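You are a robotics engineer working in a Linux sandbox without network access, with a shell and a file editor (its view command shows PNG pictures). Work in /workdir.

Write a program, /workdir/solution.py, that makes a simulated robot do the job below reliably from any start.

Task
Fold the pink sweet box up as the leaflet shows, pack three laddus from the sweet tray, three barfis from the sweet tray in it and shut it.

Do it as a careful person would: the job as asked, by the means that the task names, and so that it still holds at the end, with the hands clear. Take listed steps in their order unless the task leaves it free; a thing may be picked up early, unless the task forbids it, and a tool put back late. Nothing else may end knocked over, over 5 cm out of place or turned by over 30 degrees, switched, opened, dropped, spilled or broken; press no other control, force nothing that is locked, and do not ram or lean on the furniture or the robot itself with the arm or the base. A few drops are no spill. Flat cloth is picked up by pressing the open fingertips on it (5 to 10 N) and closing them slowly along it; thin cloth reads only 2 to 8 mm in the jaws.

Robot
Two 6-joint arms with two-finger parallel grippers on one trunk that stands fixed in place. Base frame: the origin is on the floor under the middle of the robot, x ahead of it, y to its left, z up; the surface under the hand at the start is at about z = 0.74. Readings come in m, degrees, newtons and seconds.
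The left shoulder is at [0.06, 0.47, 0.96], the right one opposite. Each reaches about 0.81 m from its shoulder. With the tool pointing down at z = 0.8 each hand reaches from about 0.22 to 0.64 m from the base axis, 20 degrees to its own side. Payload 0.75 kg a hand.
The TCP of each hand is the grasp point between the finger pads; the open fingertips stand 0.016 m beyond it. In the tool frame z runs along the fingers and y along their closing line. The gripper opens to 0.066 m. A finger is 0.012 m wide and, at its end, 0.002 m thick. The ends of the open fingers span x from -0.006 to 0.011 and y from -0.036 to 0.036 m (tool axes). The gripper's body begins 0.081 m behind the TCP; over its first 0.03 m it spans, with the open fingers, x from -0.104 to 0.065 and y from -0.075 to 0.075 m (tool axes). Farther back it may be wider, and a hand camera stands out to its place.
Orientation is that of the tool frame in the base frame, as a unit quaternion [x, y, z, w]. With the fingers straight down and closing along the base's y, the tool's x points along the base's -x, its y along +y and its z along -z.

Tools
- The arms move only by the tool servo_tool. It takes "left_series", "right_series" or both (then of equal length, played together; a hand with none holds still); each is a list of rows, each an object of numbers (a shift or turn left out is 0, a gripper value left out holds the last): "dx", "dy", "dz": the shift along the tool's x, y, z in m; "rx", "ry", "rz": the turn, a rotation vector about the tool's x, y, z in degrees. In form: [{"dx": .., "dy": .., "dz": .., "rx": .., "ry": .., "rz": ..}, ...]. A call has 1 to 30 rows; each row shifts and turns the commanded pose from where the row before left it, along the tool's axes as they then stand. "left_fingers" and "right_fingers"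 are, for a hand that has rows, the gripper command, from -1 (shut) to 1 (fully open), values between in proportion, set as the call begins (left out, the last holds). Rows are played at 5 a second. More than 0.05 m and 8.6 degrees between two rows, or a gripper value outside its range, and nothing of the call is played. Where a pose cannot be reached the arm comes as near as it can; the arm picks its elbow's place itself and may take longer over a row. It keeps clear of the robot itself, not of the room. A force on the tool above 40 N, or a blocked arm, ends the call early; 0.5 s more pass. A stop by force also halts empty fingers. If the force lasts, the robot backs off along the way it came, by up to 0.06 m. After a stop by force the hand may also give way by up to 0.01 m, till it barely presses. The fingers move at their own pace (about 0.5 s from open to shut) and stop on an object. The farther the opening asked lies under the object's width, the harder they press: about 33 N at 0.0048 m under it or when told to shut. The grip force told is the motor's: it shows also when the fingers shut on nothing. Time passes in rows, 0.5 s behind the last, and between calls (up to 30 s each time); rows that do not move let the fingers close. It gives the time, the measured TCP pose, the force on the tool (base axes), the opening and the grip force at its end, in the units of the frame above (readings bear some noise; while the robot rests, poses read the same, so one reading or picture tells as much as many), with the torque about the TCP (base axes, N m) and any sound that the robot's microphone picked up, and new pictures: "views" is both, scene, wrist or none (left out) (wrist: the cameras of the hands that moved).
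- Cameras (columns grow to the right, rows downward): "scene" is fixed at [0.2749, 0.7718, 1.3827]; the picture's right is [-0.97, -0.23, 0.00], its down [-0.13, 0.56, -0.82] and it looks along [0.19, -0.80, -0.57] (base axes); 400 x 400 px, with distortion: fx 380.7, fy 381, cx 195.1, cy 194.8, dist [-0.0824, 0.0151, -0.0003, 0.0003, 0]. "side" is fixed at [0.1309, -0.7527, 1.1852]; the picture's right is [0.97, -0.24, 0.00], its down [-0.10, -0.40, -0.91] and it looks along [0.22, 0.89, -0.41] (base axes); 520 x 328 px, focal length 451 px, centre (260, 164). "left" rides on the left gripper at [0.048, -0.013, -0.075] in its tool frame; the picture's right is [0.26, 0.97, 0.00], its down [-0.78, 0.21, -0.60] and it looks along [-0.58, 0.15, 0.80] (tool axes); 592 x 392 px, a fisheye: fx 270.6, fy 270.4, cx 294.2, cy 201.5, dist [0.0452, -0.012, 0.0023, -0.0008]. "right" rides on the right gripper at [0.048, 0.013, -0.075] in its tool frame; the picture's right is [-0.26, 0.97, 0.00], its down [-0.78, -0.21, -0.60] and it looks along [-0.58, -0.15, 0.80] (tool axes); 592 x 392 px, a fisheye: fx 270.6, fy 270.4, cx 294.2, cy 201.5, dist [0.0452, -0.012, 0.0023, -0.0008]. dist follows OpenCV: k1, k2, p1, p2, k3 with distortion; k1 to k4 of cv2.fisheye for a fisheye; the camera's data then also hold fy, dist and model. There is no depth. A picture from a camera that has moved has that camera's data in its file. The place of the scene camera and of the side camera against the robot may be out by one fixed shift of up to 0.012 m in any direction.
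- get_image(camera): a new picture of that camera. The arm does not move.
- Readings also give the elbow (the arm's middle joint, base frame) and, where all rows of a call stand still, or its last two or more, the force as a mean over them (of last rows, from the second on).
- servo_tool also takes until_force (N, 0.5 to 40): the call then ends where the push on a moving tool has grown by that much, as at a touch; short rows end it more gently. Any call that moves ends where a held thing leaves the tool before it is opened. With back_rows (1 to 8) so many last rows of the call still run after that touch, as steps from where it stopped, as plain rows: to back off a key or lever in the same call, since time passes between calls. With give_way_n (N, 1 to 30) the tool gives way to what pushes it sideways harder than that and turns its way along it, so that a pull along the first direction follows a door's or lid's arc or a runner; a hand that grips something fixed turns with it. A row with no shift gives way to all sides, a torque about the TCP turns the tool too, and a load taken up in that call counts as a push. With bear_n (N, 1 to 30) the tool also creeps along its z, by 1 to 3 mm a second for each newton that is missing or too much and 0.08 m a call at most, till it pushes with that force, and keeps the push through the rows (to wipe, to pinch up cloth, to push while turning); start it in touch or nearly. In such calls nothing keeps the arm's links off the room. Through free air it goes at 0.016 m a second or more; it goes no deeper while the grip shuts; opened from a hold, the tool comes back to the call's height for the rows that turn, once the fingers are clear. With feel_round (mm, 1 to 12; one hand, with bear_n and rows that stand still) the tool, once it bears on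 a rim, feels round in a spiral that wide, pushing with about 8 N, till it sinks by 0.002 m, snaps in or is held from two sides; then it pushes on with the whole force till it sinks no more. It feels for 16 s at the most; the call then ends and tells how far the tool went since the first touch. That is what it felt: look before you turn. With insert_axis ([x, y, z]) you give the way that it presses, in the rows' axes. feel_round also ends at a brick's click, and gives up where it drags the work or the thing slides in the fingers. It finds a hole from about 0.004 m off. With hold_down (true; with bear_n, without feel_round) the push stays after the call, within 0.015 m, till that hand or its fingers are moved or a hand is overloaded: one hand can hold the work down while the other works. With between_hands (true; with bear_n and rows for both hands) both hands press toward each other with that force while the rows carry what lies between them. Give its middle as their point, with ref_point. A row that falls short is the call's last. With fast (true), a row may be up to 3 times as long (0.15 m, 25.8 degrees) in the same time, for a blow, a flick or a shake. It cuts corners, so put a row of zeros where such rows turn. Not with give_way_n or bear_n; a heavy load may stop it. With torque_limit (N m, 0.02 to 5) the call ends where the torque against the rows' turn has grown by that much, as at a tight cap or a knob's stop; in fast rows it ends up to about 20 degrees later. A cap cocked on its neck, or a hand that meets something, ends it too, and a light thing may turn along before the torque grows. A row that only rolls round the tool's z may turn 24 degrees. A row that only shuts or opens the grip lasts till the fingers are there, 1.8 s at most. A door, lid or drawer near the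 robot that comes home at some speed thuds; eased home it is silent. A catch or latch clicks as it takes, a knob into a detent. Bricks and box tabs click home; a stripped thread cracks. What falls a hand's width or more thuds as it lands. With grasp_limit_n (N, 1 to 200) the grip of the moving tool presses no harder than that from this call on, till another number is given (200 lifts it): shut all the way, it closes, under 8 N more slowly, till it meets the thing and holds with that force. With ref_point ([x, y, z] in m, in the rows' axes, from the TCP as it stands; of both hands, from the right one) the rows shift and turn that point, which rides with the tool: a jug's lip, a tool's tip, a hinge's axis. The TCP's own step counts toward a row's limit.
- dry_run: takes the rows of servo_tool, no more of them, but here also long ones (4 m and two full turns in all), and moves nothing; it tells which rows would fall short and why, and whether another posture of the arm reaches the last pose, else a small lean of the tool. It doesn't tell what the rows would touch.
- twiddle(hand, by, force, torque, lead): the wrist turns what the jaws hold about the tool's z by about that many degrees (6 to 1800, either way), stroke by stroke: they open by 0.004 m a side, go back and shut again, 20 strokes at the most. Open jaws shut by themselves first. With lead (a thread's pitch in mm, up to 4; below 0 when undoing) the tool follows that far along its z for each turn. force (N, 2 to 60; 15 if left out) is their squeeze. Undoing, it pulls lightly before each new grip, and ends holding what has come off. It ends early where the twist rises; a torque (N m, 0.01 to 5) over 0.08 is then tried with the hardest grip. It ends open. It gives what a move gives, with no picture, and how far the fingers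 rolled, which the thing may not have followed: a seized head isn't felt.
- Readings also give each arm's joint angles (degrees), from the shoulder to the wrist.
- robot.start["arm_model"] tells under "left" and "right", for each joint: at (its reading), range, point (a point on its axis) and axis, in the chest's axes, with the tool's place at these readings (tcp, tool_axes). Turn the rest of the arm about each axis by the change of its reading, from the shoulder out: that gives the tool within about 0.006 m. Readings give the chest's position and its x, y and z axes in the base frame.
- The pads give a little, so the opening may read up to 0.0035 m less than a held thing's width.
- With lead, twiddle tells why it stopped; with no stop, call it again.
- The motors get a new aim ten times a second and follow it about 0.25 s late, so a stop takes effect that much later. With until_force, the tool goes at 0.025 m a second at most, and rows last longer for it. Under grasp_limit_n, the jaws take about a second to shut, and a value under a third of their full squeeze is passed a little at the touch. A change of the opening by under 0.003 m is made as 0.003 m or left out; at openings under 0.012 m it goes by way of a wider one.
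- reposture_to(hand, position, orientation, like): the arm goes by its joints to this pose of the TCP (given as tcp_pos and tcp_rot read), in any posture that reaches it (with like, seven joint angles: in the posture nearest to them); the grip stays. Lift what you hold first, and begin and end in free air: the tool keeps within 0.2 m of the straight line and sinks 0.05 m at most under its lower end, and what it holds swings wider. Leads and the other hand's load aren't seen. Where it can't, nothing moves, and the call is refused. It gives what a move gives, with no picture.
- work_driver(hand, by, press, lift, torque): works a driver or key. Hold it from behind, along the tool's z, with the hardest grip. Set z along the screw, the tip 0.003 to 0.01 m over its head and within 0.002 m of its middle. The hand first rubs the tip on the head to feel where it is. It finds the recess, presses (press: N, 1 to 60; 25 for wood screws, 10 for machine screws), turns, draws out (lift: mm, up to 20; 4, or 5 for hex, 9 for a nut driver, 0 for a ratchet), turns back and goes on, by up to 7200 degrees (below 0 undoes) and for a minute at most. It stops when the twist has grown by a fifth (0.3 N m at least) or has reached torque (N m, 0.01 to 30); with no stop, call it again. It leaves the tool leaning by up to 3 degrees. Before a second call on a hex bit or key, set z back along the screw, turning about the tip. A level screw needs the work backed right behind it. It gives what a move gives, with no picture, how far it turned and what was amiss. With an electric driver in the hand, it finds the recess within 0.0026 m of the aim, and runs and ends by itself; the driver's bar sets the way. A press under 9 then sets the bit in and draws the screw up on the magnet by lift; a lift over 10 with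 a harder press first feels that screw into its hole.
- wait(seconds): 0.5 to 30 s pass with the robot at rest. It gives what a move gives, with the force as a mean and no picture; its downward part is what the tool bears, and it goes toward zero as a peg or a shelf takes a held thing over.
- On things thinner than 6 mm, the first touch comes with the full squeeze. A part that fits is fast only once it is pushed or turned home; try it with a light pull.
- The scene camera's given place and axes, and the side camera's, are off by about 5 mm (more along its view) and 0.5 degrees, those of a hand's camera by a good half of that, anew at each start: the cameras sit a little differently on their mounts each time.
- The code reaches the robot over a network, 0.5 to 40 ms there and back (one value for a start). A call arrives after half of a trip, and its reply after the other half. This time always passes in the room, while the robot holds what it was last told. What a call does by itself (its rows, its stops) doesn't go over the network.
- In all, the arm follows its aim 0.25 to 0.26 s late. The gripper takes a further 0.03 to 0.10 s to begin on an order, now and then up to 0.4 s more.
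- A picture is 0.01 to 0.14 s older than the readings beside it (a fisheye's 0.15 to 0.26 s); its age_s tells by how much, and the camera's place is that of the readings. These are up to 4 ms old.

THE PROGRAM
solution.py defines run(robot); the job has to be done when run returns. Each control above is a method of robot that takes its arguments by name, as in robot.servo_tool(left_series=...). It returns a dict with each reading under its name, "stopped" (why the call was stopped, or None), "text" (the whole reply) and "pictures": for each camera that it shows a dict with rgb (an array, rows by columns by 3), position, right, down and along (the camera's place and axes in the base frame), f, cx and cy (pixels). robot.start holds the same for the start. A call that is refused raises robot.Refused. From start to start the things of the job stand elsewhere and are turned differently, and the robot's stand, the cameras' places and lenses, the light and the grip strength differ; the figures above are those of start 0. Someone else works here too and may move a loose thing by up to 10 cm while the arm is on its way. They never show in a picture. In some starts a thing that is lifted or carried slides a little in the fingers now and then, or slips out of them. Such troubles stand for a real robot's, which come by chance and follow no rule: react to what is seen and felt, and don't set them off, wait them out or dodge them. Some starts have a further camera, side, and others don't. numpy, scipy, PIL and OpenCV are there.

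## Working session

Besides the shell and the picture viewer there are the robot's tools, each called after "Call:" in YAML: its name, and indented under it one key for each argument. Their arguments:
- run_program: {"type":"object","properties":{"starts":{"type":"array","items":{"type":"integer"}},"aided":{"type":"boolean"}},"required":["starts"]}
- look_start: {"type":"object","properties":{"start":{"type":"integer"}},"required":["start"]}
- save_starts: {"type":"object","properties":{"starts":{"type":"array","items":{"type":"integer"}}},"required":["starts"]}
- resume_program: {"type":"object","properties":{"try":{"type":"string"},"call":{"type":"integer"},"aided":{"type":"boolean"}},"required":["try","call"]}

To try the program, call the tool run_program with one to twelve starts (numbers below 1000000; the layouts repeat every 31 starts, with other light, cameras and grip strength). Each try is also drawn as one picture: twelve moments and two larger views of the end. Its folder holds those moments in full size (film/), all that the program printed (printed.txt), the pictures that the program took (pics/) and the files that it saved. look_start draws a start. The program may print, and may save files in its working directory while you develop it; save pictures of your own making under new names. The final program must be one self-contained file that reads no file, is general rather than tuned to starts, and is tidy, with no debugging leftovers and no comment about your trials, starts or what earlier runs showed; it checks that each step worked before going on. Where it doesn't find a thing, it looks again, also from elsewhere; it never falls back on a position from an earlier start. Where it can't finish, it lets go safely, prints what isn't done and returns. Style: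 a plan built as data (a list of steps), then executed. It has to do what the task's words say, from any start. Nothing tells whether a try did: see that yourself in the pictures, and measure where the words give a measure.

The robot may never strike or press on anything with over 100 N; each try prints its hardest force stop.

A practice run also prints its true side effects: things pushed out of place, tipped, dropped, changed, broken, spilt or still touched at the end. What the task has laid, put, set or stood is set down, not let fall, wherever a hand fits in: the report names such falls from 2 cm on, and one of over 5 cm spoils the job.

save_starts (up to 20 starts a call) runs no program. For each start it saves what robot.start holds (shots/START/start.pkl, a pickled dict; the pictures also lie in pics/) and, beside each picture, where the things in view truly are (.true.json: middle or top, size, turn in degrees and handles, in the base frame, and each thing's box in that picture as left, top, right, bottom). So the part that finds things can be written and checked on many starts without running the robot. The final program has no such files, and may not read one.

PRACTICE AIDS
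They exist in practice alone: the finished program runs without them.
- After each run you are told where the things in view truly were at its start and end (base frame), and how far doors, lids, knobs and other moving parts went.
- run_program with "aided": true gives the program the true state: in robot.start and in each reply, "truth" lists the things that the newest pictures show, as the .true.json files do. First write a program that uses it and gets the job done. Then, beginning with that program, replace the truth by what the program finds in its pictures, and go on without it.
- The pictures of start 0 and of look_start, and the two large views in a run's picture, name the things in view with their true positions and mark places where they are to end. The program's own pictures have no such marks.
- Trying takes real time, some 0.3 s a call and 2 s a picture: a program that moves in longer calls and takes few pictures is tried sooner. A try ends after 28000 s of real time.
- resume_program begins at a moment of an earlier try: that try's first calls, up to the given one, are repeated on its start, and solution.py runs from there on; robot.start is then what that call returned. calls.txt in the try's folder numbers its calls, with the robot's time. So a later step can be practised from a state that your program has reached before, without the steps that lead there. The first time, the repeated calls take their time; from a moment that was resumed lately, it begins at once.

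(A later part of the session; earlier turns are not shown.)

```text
truly, at the start (base frame, m): pink sweet box middle [0.314, 0.106, 0.741], turned -18.0 degrees; laddu middle [0.43, -0.344, 0.76], turned 92.0 degrees; pink sweet box inside top [0.314, 0.107, 0.743], turned -18.0 degrees; laddu middle [0.426, -0.194, 0.76], turned 172.0 degrees; laddu middle [0.428, -0.269, 0.76], turned 132.0 degrees; barfi middle [0.502, -0.192, 0.754], turned 8.0 degrees; barfi middle [0.506, -0.341, 0.754], turned -2.0 degrees; barfi middle [0.504, -0.266, 0.754], turned 3.0 degrees; pink sweet box front wall middle [0.286, 0.018, 0.741], turned to -0.0 degrees (shut 90.0, open 0.0); pink sweet box wall top middle [0.278, -0.006, 0.741], turned to -0.0 degrees (shut 90.0, open 0.0); pink sweet box inner wall middle [0.27, -0.03, 0.741], turned to 0.0 degrees (shut 90.0, open 0.0); pink sweet box right front ear middle [0.393, -0.019, 0.741], turned to -0.0 degrees (shut 90.0, open 0.0); pink sweet box left front ear middle [0.176, 0.051, 0.741], turned to -0.0 degrees (shut 90.0, open 0.0); pink sweet box right side middle [0.422, 0.071, 0.741], turned to 0.0 degrees (shut 90.0, open 0.0); pink sweet box left side middle [0.205, 0.141, 0.741], turned to 0.0 degrees (shut 90.0, open 0.0); pink sweet box back wall middle [0.342, 0.193, 0.741], turned to -0.0 degrees (shut 90.0, open 0.0)
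truly, at the end (base frame, m): pink sweet box middle [0.324, 0.039, 0.741], turned 5.0 degrees; laddu middle [0.272, 0.062, 0.759], turned 136.0 degrees; pink sweet box inside top [0.324, 0.041, 0.743], turned 5.0 degrees; laddu middle [0.369, 0.068, 0.759], turned 80.0 degrees; laddu middle [0.322, 0.069, 0.759], turned 155.0 degrees; barfi middle [0.274, 0.019, 0.753], turned 4.0 degrees; barfi middle [0.32, 0.025, 0.753], turned 1.0 degrees; barfi middle [0.373, 0.025, 0.753], turned 94.0 degrees; pink sweet box wall top middle [0.33, -0.027, 0.787], turned to 82.0 degrees (shut 90.0, open 0.0); pink sweet box front wall middle [0.33, -0.03, 0.764], turned to 89.4 degrees (shut 90.0, open 0.0); pink sweet box inner wall middle [0.329, -0.023, 0.765], turned to 97.0 degrees (shut 90.0, open 0.0); pink sweet box left front ear middle [0.267, -0.032, 0.764], turned to 89.6 degrees (shut 90.0, open 0.0); pink sweet box lid flap middle [0.329, -0.018, 0.762], turned to 84.1 degrees (shut 90.0, open 0.0); pink sweet box lid middle [0.323, 0.046, 0.783], turned to 95.5 degrees (shut 90.0, open 0.0); pink sweet box right front ear middle [0.393, -0.021, 0.764], turned to 89.6 degrees (shut 90.0, open 0.0); pink sweet box left lid wing middle [0.24, 0.037, 0.767], turned to 102.4 degrees (shut 90.0, open 0.0)
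truly, parts that move: pink sweet box front wall turns from 90 (shut) to 0 (open) degrees: -0 at the start, -0 to 90.7 on the way, 89.4 at the end; pink sweet box wall top turns from 90 (shut) to 0 (open) degrees: -0 at the start, -0 to 91.1 on the way, 82 at the end; pink sweet box inner wall turns from 90 (shut) to 0 (open) degrees: 0 at the start, 0 to 110.3 on the way, 97 at the end; pink sweet box right front ear turns from 90 (shut) to 0 (open) degrees: -0 at the start, -4.3 to 141.4 on the way, 89.6 at the end; pink sweet box left front ear turns from 90 (shut) to 0 (open) degrees: -0 at the start, -7.7 to 146.8 on the way, 89.6 at the end; pink sweet box right side turns from 90 (shut) to 0 (open) degrees: 0 at the start, 0 to 136.5 on the way, 88.7 at the end; pink sweet box left side turns from 90 (shut) to 0 (open) degrees: 0 at the start, 0 to 138.1 on the way, 90 at the end; pink sweet box back wall turns from 90 (shut) to 0 (open) degrees: -0 at the start, -0.4 to 90.5 on the way, 87.4 at the end
The box is folded, packed and shut.

start 58: the program ran to its end; ended at 1012 s after 406 calls; force stops 0; side effects: none; picture: runs/092_start58/film.png
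truly, at the start (base frame, m): pink sweet box middle [0.342, 0.12, 0.741], turned -67.0 degrees; laddu middle [0.465, -0.181, 0.76], turned 162.0 degrees; pink sweet box inside top [0.343, 0.121, 0.743], turned -67.0 degrees; laddu middle [0.504, -0.244, 0.76], turned 122.0 degrees; laddu middle [0.425, -0.117, 0.76], turned -158.0 degrees; barfi middle [0.569, -0.204, 0.754], turned 28.0 degrees; barfi middle [0.49, -0.077, 0.754], turned 38.0 degrees; barfi middle [0.529, -0.141, 0.754], turned 33.0 degrees; pink sweet box right side middle [0.387, 0.015, 0.741], turned to 0.0 degrees (shut 90.0, open 0.0); pink sweet box right front ear middle [0.301, -0.022, 0.741], turned to -0.0 degrees (shut 90.0, open 0.0); pink sweet box front wall middle [0.258, 0.084, 0.741], turned to -0.0 degrees (shut 90.0, open 0.0); pink sweet box wall top middle [0.234, 0.073, 0.741], turned to -0.0 degrees (shut 90.0, open 0.0); pink sweet box right back ear middle [0.471, 0.052, 0.741], turned to 0.0 degrees (shut 90.0, open 0.0); pink sweet box back wall middle [0.426, 0.157, 0.741], turned to -0.0 degrees (shut 90.0, open 0.0); pink sweet box inner wall middle [0.211, 0.063, 0.741], turned to 0.0 degrees (shut 90.0, open 0.0); pink sweet box left side middle [0.297, 0.225, 0.741], turned to 0.0 degrees (shut 90.0, open 0.0)
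truly, at the end (base frame, m): pink sweet box middle [0.327, 0.044, 0.741], turned 5.0 degrees; laddu middle [0.276, 0.072, 0.759], turned -96.0 degrees; pink sweet box inside top [0.327, 0.046, 0.743], turned 5.0 degrees; laddu middle [0.373, 0.074, 0.759], turned -138.0 degrees; laddu middle [0.324, 0.073, 0.759], turned -178.0 degrees; barfi middle [0.275, 0.026, 0.753], turned 91.0 degrees; barfi middle [0.378, 0.031, 0.753], turned 95.0 degrees; barfi middle [0.327, 0.028, 0.753], turned 95.0 degrees; pink sweet box wall top middle [0.332, -0.022, 0.787], turned to 89.0 degrees (shut 90.0, open 0.0); pink sweet box right front ear middle [0.395, -0.016, 0.764], turned to 89.6 degrees (shut 90.0, open 0.0); pink sweet box front wall middle [0.333, -0.025, 0.764], turned to 89.3 degrees (shut 90.0, open 0.0); pink sweet box inner wall middle [0.332, -0.018, 0.765], turned to 90.1 degrees (shut 90.0, open 0.0); sweet tray middle [0.505, -0.152, 0.747], turned 32.0 degrees; pink sweet box lid flap middle [0.332, -0.013, 0.762], turned to 84.1 degrees (shut 90.0, open 0.0); pink sweet box left front ear middle [0.269, -0.027, 0.764], turned to 89.6 degrees (shut 90.0, open 0.0); pink sweet box lid middle [0.326, 0.051, 0.783], turned to 95.5 degrees (shut 90.0, open 0.0)
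truly, parts that move: pink sweet box right side turns from 90 (shut) to 0 (open) degrees: 0 at the start, 0 to 138.8 on the way, 89.1 at the end; pink sweet box right front ear turns from 90 (shut) to 0 (open) degrees: -0 at the start, -9.1 to 140 on the way, 89.6 at the end; pink sweet box front wall turns from 90 (shut) to 0 (open) degrees: -0 at the start, -0 to 90.7 on the way, 89.3 at the end; pink sweet box wall top turns from 90 (shut) to 0 (open) degrees: -0 at the start, -0.1 to 94.4 on the way, 89 at the end; pink sweet box right back ear turns from 90 (shut) to 0 (open) degrees: 0 at the start, -9.1 to 154.6 on the way, 89.4 at the end; pink sweet box back wall turns from 90 (shut) to 0 (open) degrees: -0 at the start, -0.5 to 90.5 on the way, 87.4 at the end; pink sweet box inner wall turns from 90 (shut) to 0 (open) degrees: 0 at the start, 0 to 110.3 on the way, 90.1 at the end; pink sweet box left side turns from 90 (shut) to 0 (open) degrees: 0 at the start, 0 to 136.7 on the way, 89.4 at the end
The box is folded, packed and shut.

start 59: the program ran to its end; ended at 1018 s after 422 calls; force stops 0; side effects: none; picture: runs/092_start59/film.png
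truly, at the start (base frame, m): pink sweet box middle [0.336, 0.144, 0.741], turned -57.0 degrees; laddu middle [0.384, -0.082, 0.76], turned -12.0 degrees; pink sweet box inside top [0.338, 0.145, 0.743], turned -57.0 degrees; laddu middle [0.458, -0.098, 0.76], turned 28.0 degrees; laddu middle [0.531, -0.113, 0.76], turned 68.0 degrees; barfi middle [0.515, -0.188, 0.754], turned -96.0 degrees; barfi middle [0.442, -0.172, 0.754], turned -101.0 degrees; barfi middle [0.368, -0.156, 0.754], turned -106.0 degrees; pink sweet box right side middle [0.398, 0.048, 0.741], turned to 0.0 degrees (shut 90.0, open 0.0); pink sweet box front wall middle [0.259, 0.094, 0.741], turned to -0.0 degrees (shut 90.0, open 0.0); pink sweet box right front ear middle [0.319, -0.003, 0.741], turned to -0.0 degrees (shut 90.0, open 0.0); pink sweet box wall top middle [0.238, 0.08, 0.741], turned to -0.0 degrees (shut 90.0, open 0.0); sweet tray middle [0.45, -0.135, 0.747], turned -102.0 degrees; pink sweet box inner wall middle [0.216, 0.066, 0.741], turned to 0.0 degrees (shut 90.0, open 0.0); pink sweet box back wall middle [0.414, 0.194, 0.741], turned to -0.0 degrees (shut 90.0, open 0.0); pink sweet box right back ear middle [0.475, 0.098, 0.741], turned to 0.0 degrees (shut 90.0, open 0.0)
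truly, at the end (base frame, m): pink sweet box middle [0.33, 0.053, 0.741], turned 7.0 degrees; laddu middle [0.278, 0.076, 0.759], turned 49.0 degrees; pink sweet box inside top [0.33, 0.055, 0.743], turned 7.0 degrees; laddu middle [0.373, 0.088, 0.759], turned 84.0 degrees; laddu middle [0.328, 0.084, 0.759], turned 22.0 degrees; barfi middle [0.28, 0.034, 0.753], turned -84.0 degrees; barfi middle [0.381, 0.042, 0.753], turned -84.0 degrees; barfi middle [0.33, 0.039, 0.753], turned -82.0 degrees; pink sweet box wall top middle [0.338, -0.012, 0.787], turned to 86.3 degrees (shut 90.0, open 0.0); sweet tray middle [0.452, -0.133, 0.747], turned -102.0 degrees; pink sweet box front wall middle [0.338, -0.016, 0.764], turned to 89.4 degrees (shut 90.0, open 0.0); pink sweet box inner wall middle [0.338, -0.009, 0.765], turned to 92.8 degrees (shut 90.0, open 0.0); pink sweet box right front ear middle [0.401, -0.005, 0.764], turned to 89.6 degrees (shut 90.0, open 0.0); pink sweet box lid flap middle [0.337, -0.004, 0.762], turned to 84.1 degrees (shut 90.0, open 0.0); pink sweet box left front ear middle [0.275, -0.02, 0.764], turned to 89.6 degrees (shut 90.0, open 0.0); pink sweet box lid middle [0.329, 0.06, 0.783], turned to 95.5 degrees (shut 90.0, open 0.0)
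truly, parts that move: pink sweet box right side turns from 90 (shut) to 0 (open) degrees: 0 at the start, 0 to 137.4 on the way, 89 at the end; pink sweet box front wall turns from 90 (shut) to 0 (open) degrees: -0 at the start, -0 to 90.7 on the way, 89.4 at the end; pink sweet box right front ear turns from 90 (shut) to 0 (open) degrees: -0 at the start, -6.2 to 134.1 on the way, 89.6 at the end; pink sweet box wall top turns from 90 (shut) to 0 (open) degrees: -0 at the start, -0 to 92.6 on the way, 86.3 at the end; pink sweet box inner wall turns from 90 (shut) to 0 (open) degrees: 0 at the start, 0 to 110.5 on the way, 92.8 at the end; pink sweet box back wall turns from 90 (shut) to 0 (open) degrees: -0 at the start, -0.6 to 90.8 on the way, 87.5 at the end; pink sweet box right back ear turns from 90 (shut) to 0 (open) degrees: 0 at the start, -6.2 to 155.6 on the way, 89.4 at the end; pink sweet box left side turns from 90 (shut) to 0 (open) degrees: 0 at the start, 0 to 138.1 on the way, 89 at the end
The box is folded, packed and shut.

start 60: the program ran to its end; ended at 999 s after 403 calls; force stops 0; side effects: none; picture: runs/092_start60/film.png
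truly, at the start (base frame, m): pink sweet box middle [0.321, 0.131, 0.741], turned -88.0 degrees; laddu middle [0.468, -0.084, 0.76], turned -74.0 degrees; pink sweet box inside top [0.323, 0.131, 0.743], turned -88.0 degrees; laddu middle [0.489, -0.156, 0.76], turned -34.0 degrees; laddu middle [0.511, -0.228, 0.76], turned 6.0 degrees; barfi middle [0.395, -0.106, 0.754], turned -168.0 degrees; barfi middle [0.417, -0.178, 0.754], turned -163.0 degrees; barfi middle [0.438, -0.25, 0.754], turned -158.0 degrees; sweet tray middle [0.453, -0.167, 0.747], turned -164.0 degrees; pink sweet box right side middle [0.326, 0.017, 0.741], turned to 0.0 degrees (shut 90.0, open 0.0); pink sweet box right back ear middle [0.417, 0.021, 0.741], turned to 0.0 degrees (shut 90.0, open 0.0); pink sweet box back wall middle [0.413, 0.135, 0.741], turned to -0.0 degrees (shut 90.0, open 0.0); pink sweet box right front ear middle [0.232, 0.013, 0.741], turned to -0.0 degrees (shut 90.0, open 0.0); pink sweet box front wall middle [0.229, 0.127, 0.741], turned to -0.0 degrees (shut 90.0, open 0.0); pink sweet box right lid wing middle [0.506, 0.035, 0.741], turned to 0.0 degrees (shut 90.0, open 0.0); pink sweet box wall top middle [0.204, 0.126, 0.741], turned to -0.0 degrees (shut 90.0, open 0.0)
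truly, at the end (base frame, m): pink sweet box middle [0.325, 0.047, 0.741], turned 5.0 degrees; laddu middle [0.275, 0.073, 0.759], turned 4.0 degrees; pink sweet box inside top [0.325, 0.048, 0.743], turned 5.0 degrees; laddu middle [0.371, 0.078, 0.759], turned 45.0 degrees; laddu middle [0.323, 0.077, 0.759], turned 86.0 degrees; barfi middle [0.274, 0.03, 0.753], turned -87.0 degrees; barfi middle [0.376, 0.036, 0.753], turned -84.0 degrees; barfi middle [0.325, 0.033, 0.753], turned -85.0 degrees; pink sweet box wall top middle [0.331, -0.019, 0.787], turned to 87.0 degrees (shut 90.0, open 0.0); sweet tray middle [0.454, -0.164, 0.747], turned -164.0 degrees; pink sweet box front wall middle [0.331, -0.022, 0.764], turned to 89.4 degrees (shut 90.0, open 0.0); pink sweet box right front ear middle [0.394, -0.013, 0.764], turned to 89.6 degrees (shut 90.0, open 0.0); pink sweet box inner wall middle [0.33, -0.015, 0.765], turned to 92.1 degrees (shut 90.0, open 0.0); pink sweet box lid flap middle [0.33, -0.011, 0.765], turned to 85.3 degrees (shut 90.0, open 0.0); pink sweet box left front ear middle [0.268, -0.025, 0.764], turned to 89.6 degrees (shut 90.0, open 0.0); pink sweet box lid middle [0.324, 0.054, 0.785], turned to 94.3 degrees (shut 90.0, open 0.0)
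truly, parts that move: pink sweet box right side turns from 90 (shut) to 0 (open) degrees: 0 at the start, 0 to 137.6 on the way, 89 at the end; pink sweet box right back ear turns from 90 (shut) to 0 (open) degrees: 0 at the start, -6.6 to 152.1 on the way, 89.4 at the end; pink sweet box back wall turns from 90 (shut) to 0 (open) degrees: -0 at the start, -0.7 to 90.7 on the way, 87.4 at the end; pink sweet box right front ear turns from 90 (shut) to 0 (open) degrees: -0 at the start, -6.6 to 142 on the way, 89.6 at the end; pink sweet box front wall turns from 90 (shut) to 0 (open) degrees: -0 at the start, -0 to 90.7 on the way, 89.4 at the end; pink sweet box right lid wing turns from 90 (shut) to 0 (open) degrees: 0 at the start, -0.3 to 172 on the way, 102.8 at the end; pink sweet box wall top turns from 90 (shut) to 0 (open) degrees: -0 at the start, -0 to 94.2 on the way, 87 at the end; pink sweet box inner wall turns from 90 (shut) to 0 (open) degrees: 0 at the start, 0 to 110.3 on the way, 92.1 at the end
The box is folded, packed and shut.

start 61: the program ran to its end; ended at 1068 s after 449 calls; force stops 0; side effects: none; picture: runs/092_start61/film.png
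truly, at the start (base frame, m): pink sweet box middle [0.412, 0.204, 0.741], turned -14.0 degrees; laddu middle [0.482, -0.055, 0.76], turned 118.0 degrees; pink sweet box inside top [0.413, 0.206, 0.743], turned -14.0 degrees; laddu middle [0.364, -0.148, 0.76], turned 38.0 degrees; laddu middle [0.423, -0.102, 0.76], turned 78.0 degrees; barfi middle [0.529, -0.115, 0.754], turned -46.0 degrees; barfi middle [0.411, -0.208, 0.754], turned -56.0 degrees; barfi middle [0.47, -0.161, 0.754], turned -51.0 degrees; pink sweet box front wall middle [0.391, 0.115, 0.741], turned to -0.0 degrees (shut 90.0, open 0.0); pink sweet box wall top middle [0.385, 0.09, 0.741], turned to -0.0 degrees (shut 90.0, open 0.0); pink sweet box inner wall middle [0.379, 0.065, 0.741], turned to 0.0 degrees (shut 90.0, open 0.0); pink sweet box left side middle [0.301, 0.231, 0.741], turned to 0.0 degrees (shut 90.0, open 0.0); pink sweet box left front ear middle [0.279, 0.139, 0.741], turned to -0.0 degrees (shut 90.0, open 0.0); pink sweet box back wall middle [0.434, 0.293, 0.741], turned to -0.0 degrees (shut 90.0, open 0.0); pink sweet box right side middle [0.523, 0.177, 0.741], turned to 0.0 degrees (shut 90.0, open 0.0); pink sweet box right front ear middle [0.501, 0.086, 0.741], turned to -0.0 degrees (shut 90.0, open 0.0)
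truly, at the end (base frame, m): pink sweet box middle [0.335, 0.049, 0.741], turned 6.0 degrees; laddu middle [0.284, 0.072, 0.759], turned 83.0 degrees; pink sweet box inside top [0.335, 0.051, 0.743], turned 6.0 degrees; laddu middle [0.382, 0.081, 0.759], turned 49.0 degrees; laddu middle [0.335, 0.079, 0.759], turned 6.0 degrees; barfi middle [0.389, 0.041, 0.753], turned -82.0 degrees; barfi middle [0.289, 0.031, 0.753], turned -86.0 degrees; barfi middle [0.34, 0.035, 0.753], turned -84.0 degrees; pink sweet box wall top middle [0.342, -0.017, 0.787], turned to 85.7 degrees (shut 90.0, open 0.0); sweet tray middle [0.444, -0.133, 0.747], turned -52.0 degrees; pink sweet box front wall middle [0.342, -0.02, 0.764], turned to 89.4 degrees (shut 90.0, open 0.0); pink sweet box inner wall middle [0.341, -0.013, 0.765], turned to 93.5 degrees (shut 90.0, open 0.0); pink sweet box right front ear middle [0.404, -0.01, 0.764], turned to 89.6 degrees (shut 90.0, open 0.0); pink sweet box lid flap middle [0.341, -0.008, 0.762], turned to 84.0 degrees (shut 90.0, open 0.0); pink sweet box left front ear middle [0.279, -0.023, 0.764], turned to 89.6 degrees (shut 90.0, open 0.0); pink sweet box lid middle [0.334, 0.056, 0.783], turned to 95.5 degrees (shut 90.0, open 0.0)
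truly, parts that move: pink sweet box front wall turns from 90 (shut) to 0 (open) degrees: -0 at the start, -0 to 90.7 on the way, 89.4 at the end; pink sweet box wall top turns from 90 (shut) to 0 (open) degrees: -0 at the start, -0 to 94.3 on the way, 85.7 at the end; pink sweet box inner wall turns from 90 (shut) to 0 (open) degrees: 0 at the start, 0 to 110 on the way, 93.5 at the end; pink sweet box left side turns from 90 (shut) to 0 (open) degrees: 0 at the start, 0 to 134.7 on the way, 89.3 at the end; pink sweet box left front ear turns from 90 (shut) to 0 (open) degrees: -0 at the start, -1 to 145.1 on the way, 89.6 at the end; pink sweet box back wall turns from 90 (shut) to 0 (open) degrees: -0 at the start, -0.4 to 90.6 on the way, 87.5 at the end; pink sweet box right side turns from 90 (shut) to 0 (open) degrees: 0 at the start, 0 to 138.3 on the way, 88.9 at the end; pink sweet box right front ear turns from 90 (shut) to 0 (open) degrees: -0 at the start, -8.1 to 146.9 on the way, 89.6 at the end
The box is folded, packed and shut.

start 77: the program ran to its end; ended at 1051 s after 428 calls; force stops 0; side effects: none; picture: runs/092_start77/film.png
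truly, at the start (base frame, m): pink sweet box middle [0.358, 0.226, 0.741], turned -85.0 degrees; laddu middle [0.469, -0.077, 0.76], turned -172.0 degrees; pink sweet box inside top [0.359, 0.227, 0.743], turned -85.0 degrees; laddu middle [0.321, -0.097, 0.76], turned -92.0 degrees; laddu middle [0.395, -0.087, 0.76], turned -132.0 degrees; barfi middle [0.459, -0.001, 0.754], turned 94.0 degrees; barfi middle [0.385, -0.011, 0.754], turned 99.0 degrees; barfi middle [0.311, -0.021, 0.754], turned 104.0 degrees; pink sweet box right side middle [0.367, 0.113, 0.741], turned to 0.0 degrees (shut 90.0, open 0.0); pink sweet box right front ear middle [0.273, 0.105, 0.741], turned to -0.0 degrees (shut 90.0, open 0.0); pink sweet box front wall middle [0.266, 0.219, 0.741], turned to -0.0 degrees (shut 90.0, open 0.0); sweet tray middle [0.39, -0.049, 0.747], turned 98.0 degrees; pink sweet box wall top middle [0.24, 0.217, 0.741], turned to -0.0 degrees (shut 90.0, open 0.0); pink sweet box right back ear middle [0.458, 0.121, 0.741], turned to 0.0 degrees (shut 90.0, open 0.0); pink sweet box inner wall middle [0.215, 0.214, 0.741], turned to 0.0 degrees (shut 90.0, open 0.0); pink sweet box back wall middle [0.449, 0.234, 0.741], turned to -0.0 degrees (shut 90.0, open 0.0)
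truly, at the end (base frame, m): pink sweet box middle [0.319, 0.114, 0.741], turned 6.0 degrees; laddu middle [0.266, 0.139, 0.759], turned -95.0 degrees; pink sweet box inside top [0.319, 0.115, 0.743], turned 6.0 degrees; laddu middle [0.364, 0.145, 0.759], turned 171.0 degrees; laddu middle [0.317, 0.145, 0.759], turned -118.0 degrees; barfi middle [0.27, 0.093, 0.753], turned 94.0 degrees; barfi middle [0.373, 0.106, 0.753], turned 101.0 degrees; barfi middle [0.321, 0.098, 0.753], turned 97.0 degrees; sweet tray middle [0.387, -0.047, 0.747], turned 98.0 degrees; pink sweet box wall top middle [0.326, 0.048, 0.787], turned to 86.7 degrees (shut 90.0, open 0.0); pink sweet box front wall middle [0.327, 0.045, 0.764], turned to 89.4 degrees (shut 90.0, open 0.0); pink sweet box inner wall middle [0.326, 0.052, 0.765], turned to 92.3 degrees (shut 90.0, open 0.0); pink sweet box lid flap middle [0.325, 0.056, 0.767], turned to 86.2 degrees (shut 90.0, open 0.0); pink sweet box right front ear middle [0.389, 0.055, 0.764], turned to 89.6 degrees (shut 90.0, open 0.0); pink sweet box left front ear middle [0.264, 0.041, 0.764], turned to 89.6 degrees (shut 90.0, open 0.0); pink sweet box back wall middle [0.311, 0.183, 0.764], turned to 87.3 degrees (shut 90.0, open 0.0)
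truly, parts that move: pink sweet box right side turns from 90 (shut) to 0 (open) degrees: 0 at the start, 0 to 140.6 on the way, 89.6 at the end; pink sweet box right front ear turns from 90 (shut) to 0 (open) degrees: -0 at the start, -13 to 146.6 on the way, 89.6 at the end; pink sweet box front wall turns from 90 (shut) to 0 (open) degrees: -0 at the start, -0 to 90.7 on the way, 89.4 at the end; pink sweet box wall top turns from 90 (shut) to 0 (open) degrees: -0 at the start, -0 to 94.1 on the way, 86.7 at the end; pink sweet box right back ear turns from 90 (shut) to 0 (open) degrees: 0 at the start, -13 to 167.6 on the way, 89.4 at the end; pink sweet box inner wall turns from 90 (shut) to 0 (open) degrees: 0 at the start, 0 to 110.2 on the way, 92.3 at the end; pink sweet box back wall turns from 90 (shut) to 0 (open) degrees: -0 at the start, -0.2 to 90.9 on the way, 87.3 at the end; pink sweet box left front ear turns from 90 (shut) to 0 (open) degrees: -0 at the start, -8 to 145.7 on the way, 89.6 at the end
The box is folded, packed and shut.

start 78: the program ran to its end; ended at 1200 s after 500 calls; force stops 1, the hardest at 40 N; side effects: none; picture: runs/092_start78/film.png
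truly, at the start (base frame, m): pink sweet box middle [0.32, 0.212, 0.741], turned 49.0 degrees; laddu middle [0.339, -0.129, 0.76], turned -172.0 degrees; pink sweet box inside top [0.319, 0.213, 0.743], turned 49.0 degrees; laddu middle [0.363, -0.2, 0.76], turned 148.0 degrees; laddu middle [0.386, -0.271, 0.76], turned 108.0 degrees; barfi middle [0.412, -0.105, 0.754], turned 24.0 degrees; barfi middle [0.459, -0.247, 0.754], turned 14.0 degrees; barfi middle [0.435, -0.176, 0.754], turned 19.0 degrees; sweet tray middle [0.399, -0.188, 0.747], turned 18.0 degrees; pink sweet box left front ear middle [0.316, 0.064, 0.741], turned to -0.0 degrees (shut 90.0, open 0.0); pink sweet box left side middle [0.245, 0.126, 0.741], turned to 0.0 degrees (shut 90.0, open 0.0); pink sweet box front wall middle [0.389, 0.151, 0.741], turned to -0.0 degrees (shut 90.0, open 0.0); pink sweet box wall top middle [0.408, 0.134, 0.741], turned to -0.0 degrees (shut 90.0, open 0.0); pink sweet box left back ear middle [0.176, 0.186, 0.741], turned to 0.0 degrees (shut 90.0, open 0.0); pink sweet box inner wall middle [0.428, 0.118, 0.741], turned to -0.0 degrees (shut 90.0, open 0.0); pink sweet box back wall middle [0.251, 0.272, 0.741], turned to -0.0 degrees (shut 90.0, open 0.0)
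truly, at the end (base frame, m): pink sweet box middle [0.33, 0.048, 0.741], turned 4.0 degrees; laddu middle [0.276, 0.076, 0.759], turned -135.0 degrees; pink sweet box inside top [0.329, 0.05, 0.743], turned 4.0 degrees; laddu middle [0.374, 0.079, 0.759], turned -97.0 degrees; laddu middle [0.326, 0.079, 0.759], turned 179.0 degrees; barfi middle [0.281, 0.032, 0.753], turned 93.0 degrees; barfi middle [0.383, 0.04, 0.753], turned 98.0 degrees; barfi middle [0.332, 0.033, 0.753], turned 95.0 degrees; pink sweet box wall top middle [0.335, -0.018, 0.787], turned to 87.2 degrees (shut 90.0, open 0.0); sweet tray middle [0.387, -0.193, 0.747], turned 17.0 degrees; pink sweet box front wall middle [0.335, -0.021, 0.764], turned to 89.3 degrees (shut 90.0, open 0.0); pink sweet box inner wall middle [0.334, -0.014, 0.765], turned to 91.9 degrees (shut 90.0, open 0.0); pink sweet box lid flap middle [0.334, -0.01, 0.765], turned to 85.3 degrees (shut 90.0, open 0.0); pink sweet box right front ear middle [0.398, -0.013, 0.764], turned to 89.6 degrees (shut 90.0, open 0.0); pink sweet box left front ear middle [0.272, -0.023, 0.764], turned to 89.6 degrees (shut 90.0, open 0.0); pink sweet box lid middle [0.329, 0.055, 0.785], turned to 94.3 degrees (shut 90.0, open 0.0)
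truly, parts that move: pink sweet box left front ear turns from 90 (shut) to 0 (open) degrees: -0 at the start, -4.7 to 142.7 on the way, 89.6 at the end; pink sweet box left side turns from 90 (shut) to 0 (open) degrees: 0 at the start, 0 to 136.7 on the way, 89.5 at the end; pink sweet box front wall turns from 90 (shut) to 0 (open) degrees: -0 at the start, -0 to 90.7 on the way, 89.3 at the end; pink sweet box wall top turns from 90 (shut) to 0 (open) degrees: -0 at the start, -0 to 94.8 on the way, 87.2 at the end; pink sweet box left back ear turns from 90 (shut) to 0 (open) degrees: 0 at the start, -4.6 to 143.7 on the way, 89.4 at the end; pink sweet box inner wall turns from 90 (shut) to 0 (open) degrees: -0 at the start, -0 to 110.3 on the way, 91.9 at the end; pink sweet box back wall turns from 90 (shut) to 0 (open) degrees: -0 at the start, -0.7 to 90.7 on the way, 87.4 at the end; pink sweet box lid turns from 90 (shut) to 0 (open) degrees: -0 at the start, -0.4 to 94.3 on the way, 94.3 at the end
The box is folded, packed and shut.

start 79: the program ran to its end; ended at 984 s after 401 calls; force stops 0; side effects: none; picture: runs/092_start79/film.png
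truly, at the start (base frame, m): pink sweet box middle [0.327, 0.087, 0.741], turned -89.0 degrees; laddu middle [0.428, -0.118, 0.76], turned 107.0 degrees; pink sweet box inside top [0.329, 0.087, 0.743], turned -89.0 degrees; laddu middle [0.361, -0.152, 0.76], turned 67.0 degrees; laddu middle [0.294, -0.186, 0.76], turned 27.0 degrees; barfi middle [0.462, -0.185, 0.754], turned -57.0 degrees; barfi middle [0.328, -0.254, 0.754], turned -67.0 degrees; barfi middle [0.395, -0.219, 0.754], turned -62.0 degrees; pink sweet box right side middle [0.329, -0.027, 0.741], turned to 0.0 degrees (shut 90.0, open 0.0); pink sweet box right front ear middle [0.234, -0.029, 0.741], turned to -0.0 degrees (shut 90.0, open 0.0); pink sweet box front wall middle [0.235, 0.085, 0.741], turned to -0.0 degrees (shut 90.0, open 0.0); sweet tray middle [0.378, -0.186, 0.747], turned -63.0 degrees; pink sweet box wall top middle [0.209, 0.085, 0.741], turned to -0.0 degrees (shut 90.0, open 0.0); pink sweet box inner wall middle [0.184, 0.085, 0.741], turned to 0.0 degrees (shut 90.0, open 0.0); pink sweet box right back ear middle [0.42, -0.026, 0.741], turned to 0.0 degrees (shut 90.0, open 0.0); pink sweet box back wall middle [0.419, 0.088, 0.741], turned to -0.0 degrees (shut 90.0, open 0.0)
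truly, at the end (base frame, m): pink sweet box middle [0.321, 0.037, 0.741], turned 5.0 degrees; laddu middle [0.269, 0.063, 0.759], turned 6.0 degrees; pink sweet box inside top [0.321, 0.039, 0.743], turned 5.0 degrees; laddu middle [0.366, 0.069, 0.759], turned 47.0 degrees; laddu middle [0.319, 0.068, 0.759], turned 84.0 degrees; barfi middle [0.268, 0.019, 0.753], turned -87.0 degrees; barfi middle [0.374, 0.028, 0.753], turned -80.0 degrees; barfi middle [0.321, 0.022, 0.753], turned -84.0 degrees; pink sweet box wall top middle [0.327, -0.029, 0.787], turned to 86.8 degrees (shut 90.0, open 0.0); sweet tray middle [0.377, -0.186, 0.747], turned -63.0 degrees; pink sweet box front wall middle [0.327, -0.032, 0.764], turned to 89.4 degrees (shut 90.0, open 0.0); pink sweet box inner wall middle [0.327, -0.025, 0.765], turned to 92.2 degrees (shut 90.0, open 0.0); pink sweet box lid flap middle [0.326, -0.02, 0.763], turned to 84.8 degrees (shut 90.0, open 0.0); pink sweet box right front ear middle [0.39, -0.023, 0.764], turned to 89.6 degrees (shut 90.0, open 0.0); pink sweet box left front ear middle [0.264, -0.034, 0.764], turned to 89.6 degrees (shut 90.0, open 0.0); pink sweet box lid middle [0.32, 0.044, 0.784], turned to 94.8 degrees (shut 90.0, open 0.0)
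truly, parts that move: pink sweet box right side turns from 90 (shut) to 0 (open) degrees: 0 at the start, 0 to 137.7 on the way, 89 at the end; pink sweet box right front ear turns from 90 (shut) to 0 (open) degrees: -0 at the start, -6.7 to 136.4 on the way, 89.6 at the end; pink sweet box front wall turns from 90 (shut) to 0 (open) degrees: -0 at the start, -0 to 90.7 on the way, 89.4 at the end; pink sweet box wall top turns from 90 (shut) to 0 (open) degrees: -0 at the start, -0 to 94.1 on the way, 86.8 at the end; pink sweet box inner wall turns from 90 (shut) to 0 (open) degrees: 0 at the start, 0 to 110.4 on the way, 92.2 at the end; pink sweet box right back ear turns from 90 (shut) to 0 (open) degrees: 0 at the start, -6.7 to 156.7 on the way, 89.4 at the end; pink sweet box back wall turns from 90 (shut) to 0 (open) degrees: -0 at the start, -0.7 to 90.9 on the way, 87.4 at the end; pink sweet box left side turns from 90 (shut) to 0 (open) degrees: 0 at the start, 0 to 139.3 on the way, 90.7 at the end
The box is folded, packed and shut.

start 87: the program ran to its end; ended at 1019 s after 416 calls; force stops 0; side effects: none; picture: runs/092_start87/film.png
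truly, at the start (base frame, m): pink sweet box middle [0.335, 0.29, 0.741], turned -118.0 degrees; laddu middle [0.406, -0.071, 0.76], turned 94.0 degrees; pink sweet box inside top [0.337, 0.289, 0.743], turned -118.0 degrees; laddu middle [0.362, -0.132, 0.76], turned 54.0 degrees; laddu middle [0.451, -0.011, 0.76], turned 134.0 degrees; barfi middle [0.468, -0.117, 0.754], turned -35.0 degrees; barfi middle [0.423, -0.177, 0.754], turned -40.0 degrees; barfi middle [0.512, -0.056, 0.754], turned -30.0 degrees; sweet tray middle [0.437, -0.094, 0.747], turned -36.0 degrees; pink sweet box right back ear middle [0.363, 0.147, 0.741], turned to 0.0 degrees (shut 90.0, open 0.0); pink sweet box right side middle [0.282, 0.189, 0.741], turned to 0.0 degrees (shut 90.0, open 0.0); pink sweet box right lid wing middle [0.447, 0.114, 0.741], turned to 0.0 degrees (shut 90.0, open 0.0); pink sweet box back wall middle [0.416, 0.247, 0.741], turned to -0.0 degrees (shut 90.0, open 0.0); pink sweet box right front ear middle [0.199, 0.234, 0.741], turned to -0.0 degrees (shut 90.0, open 0.0); pink sweet box lid middle [0.493, 0.207, 0.741], turned to -0.0 degrees (shut 90.0, open 0.0); pink sweet box front wall middle [0.254, 0.333, 0.741], turned to -0.0 degrees (shut 90.0, open 0.0)
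truly, at the end (base frame, m): pink sweet box middle [0.313, 0.118, 0.741], turned 5.0 degrees; laddu middle [0.262, 0.145, 0.759], turned 46.0 degrees; pink sweet box inside top [0.313, 0.12, 0.743], turned 5.0 degrees; laddu middle [0.359, 0.152, 0.759], turned 81.0 degrees; laddu middle [0.311, 0.147, 0.759], turned 5.0 degrees; barfi middle [0.262, 0.1, 0.753], turned -89.0 degrees; barfi middle [0.367, 0.106, 0.753], turned -83.0 degrees; barfi middle [0.314, 0.101, 0.753], turned -85.0 degrees; sweet tray middle [0.433, -0.096, 0.747], turned -36.0 degrees; pink sweet box wall top middle [0.319, 0.052, 0.787], turned to 86.9 degrees (shut 90.0, open 0.0); pink sweet box front wall middle [0.319, 0.049, 0.764], turned to 89.4 degrees (shut 90.0, open 0.0); pink sweet box inner wall middle [0.318, 0.056, 0.765], turned to 92.2 degrees (shut 90.0, open 0.0); pink sweet box lid flap middle [0.318, 0.061, 0.762], turned to 84.2 degrees (shut 90.0, open 0.0); pink sweet box back wall middle [0.308, 0.188, 0.764], turned to 87.5 degrees (shut 90.0, open 0.0); pink sweet box right back ear middle [0.374, 0.189, 0.764], turned to 89.4 degrees (shut 90.0, open 0.0); pink sweet box left front ear middle [0.256, 0.047, 0.764], turned to 89.6 degrees (shut 90.0, open 0.0)
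truly, parts that move: pink sweet box right back ear turns from 90 (shut) to 0 (open) degrees: 0 at the start, -8.1 to 148 on the way, 89.4 at the end; pink sweet box right side turns from 90 (shut) to 0 (open) degrees: 0 at the start, 0 to 138.3 on the way, 89 at the end; pink sweet box right lid wing turns from 90 (shut) to 0 (open) degrees: 0 at the start, 0 to 172 on the way, 103 at the end; pink sweet box back wall turns from 90 (shut) to 0 (open) degrees: -0 at the start, -0.8 to 90.8 on the way, 87.5 at the end; pink sweet box right front ear turns from 90 (shut) to 0 (open) degrees: -0 at the start, -8.1 to 142 on the way, 89.6 at the end; pink sweet box lid turns from 90 (shut) to 0 (open) degrees: -0 at the start, -0.4 to 95.5 on the way, 95.4 at the end; pink sweet box front wall turns from 90 (shut) to 0 (open) degrees: -0 at the start, -0 to 90.7 on the way, 89.4 at the end; pink sweet box wall top turns from 90 (shut) to 0 (open) degrees: -0 at the start, -0 to 94.1 on the way, 86.9 at the end
The box is folded, packed and shut.
```

```bash
cd /workdir && cp -r src exp/src_092 && ./tb 092 190; for d in runs/092*; do grep -a '^END' $d/log.txt | cut -d'{' -f2 | tr -d "' "; done
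```

```text
## 092_start53 END 431 1052s cpu 45 {
## 092_start54 END 416 1023s cpu 43 {
## 092_start55 END 434 1043s cpu 44 {
4: !! TROUBLE the right side slips off the fingertip fold_side
4: !! TROUBLE it does not look right afterwards 
## 092_start57 END 424 1048s cpu 43 {
17: !! TROUBLE the laddu is not where it was pack>take_sweet
17: !! TROUBLE it does not look right afterwards 
## 092_start58 END 406 1012s cpu 43 {
## 092_start59 END 422 1018s cpu 43 {
17:       TEXT clock: 840.9 right joints allow a turn about the tool's z of: [70.0, -280.0] stopped in row 5 (right hand): the held thing left the tool; the commanded pose is now the measure
17: !! TROUBLE stopped in row 5 (right hand): the held thing left the tool; the commanded pose is now the measured one pack>harmless_stop
17: !! TROUBLE it does not look right afterwards 
## 092_start60 END 403 999s cpu 42 {'
## 092_start61 END 449 1068s cpu 45 {
## 092_start77 END 428 1051s cpu 45 {
2: !! TROUBLE the box is not where it was bring>slide_blank>hover>sight_box
2: !! TROUBLE it does not look right afterwards 
## 092_start78 END 500 1200s cpu 50 {
14: !! TROUBLE it does not look right afterwards 
14: !! TROUBLE the left hand does not hold what it should fold_flaps>raise_lid>clasp>grip>check_hold
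## 092_start79 END 401 984s cpu 42 {'
## 092_start87 END 416 1019s cpu 46 {
sR:90,beR:89,feR:90,bk:87,fr:89,top:88,wR:103,in:91,sL:91,beL:89,feL:90,wL:102,lid:94,tk:85}
sR:89,feR:90,beR:89,fr:89,top:86,bk:88,in:93,wR:103,sL:90,beL:89,wL:102,lid:96,feL:90,tk:84}
fr:89,top:86,feR:90,in:93,sR:89,feL:90,bk:88,sL:89,lid:96,beL:89,wL:102,tk:84,beR:89,wR:103}
fr:89,top:82,in:97,feR:90,feL:90,sR:89,sL:90,bk:87,beL:89,lid:96,wL:102,wR:103,tk:84,beR:89}
sR:89,feR:90,fr:89,top:89,beR:89,bk:87,in:90,sL:89,feL:90,beL:89,wL:102,lid:96,tk:84,wR:103}
sR:89,fr:89,feR:90,top:86,in:93,bk:88,beR:89,sL:89,feL:90,beL:89,lid:96,wL:102,tk:84,wR:103}
sR:89,beR:89,bk:87,feR:90,fr:89,wR:103,top:87,in:92,sL:89,feL:90,beL:89,wL:102,lid:94,tk:85}
fr:89,top:86,in:94,sL:89,feL:90,bk:88,sR:89,feR:90,beL:89,lid:96,beR:89,wL:102,tk:84,wR:103}
sR:90,feR:90,fr:89,top:87,beR:89,in:92,bk:87,feL:90,beL:89,sL:90,lid:93,wL:102,wR:103,tk:86}
feL:90,sL:90,fr:89,top:87,beL:89,in:92,bk:87,lid:94,sR:89,beR:89,feR:90,wR:103,tk:85,wL:102}
sR:89,feR:90,fr:89,top:87,in:92,beR:89,bk:87,sL:91,feL:90,beL:89,wL:102,lid:95,wR:103,tk:85}
beR:89,sR:89,wR:103,bk:88,feR:90,lid:95,fr:89,top:87,beL:89,sL:91,wL:103,tk:84,feL:90,in:92}
```

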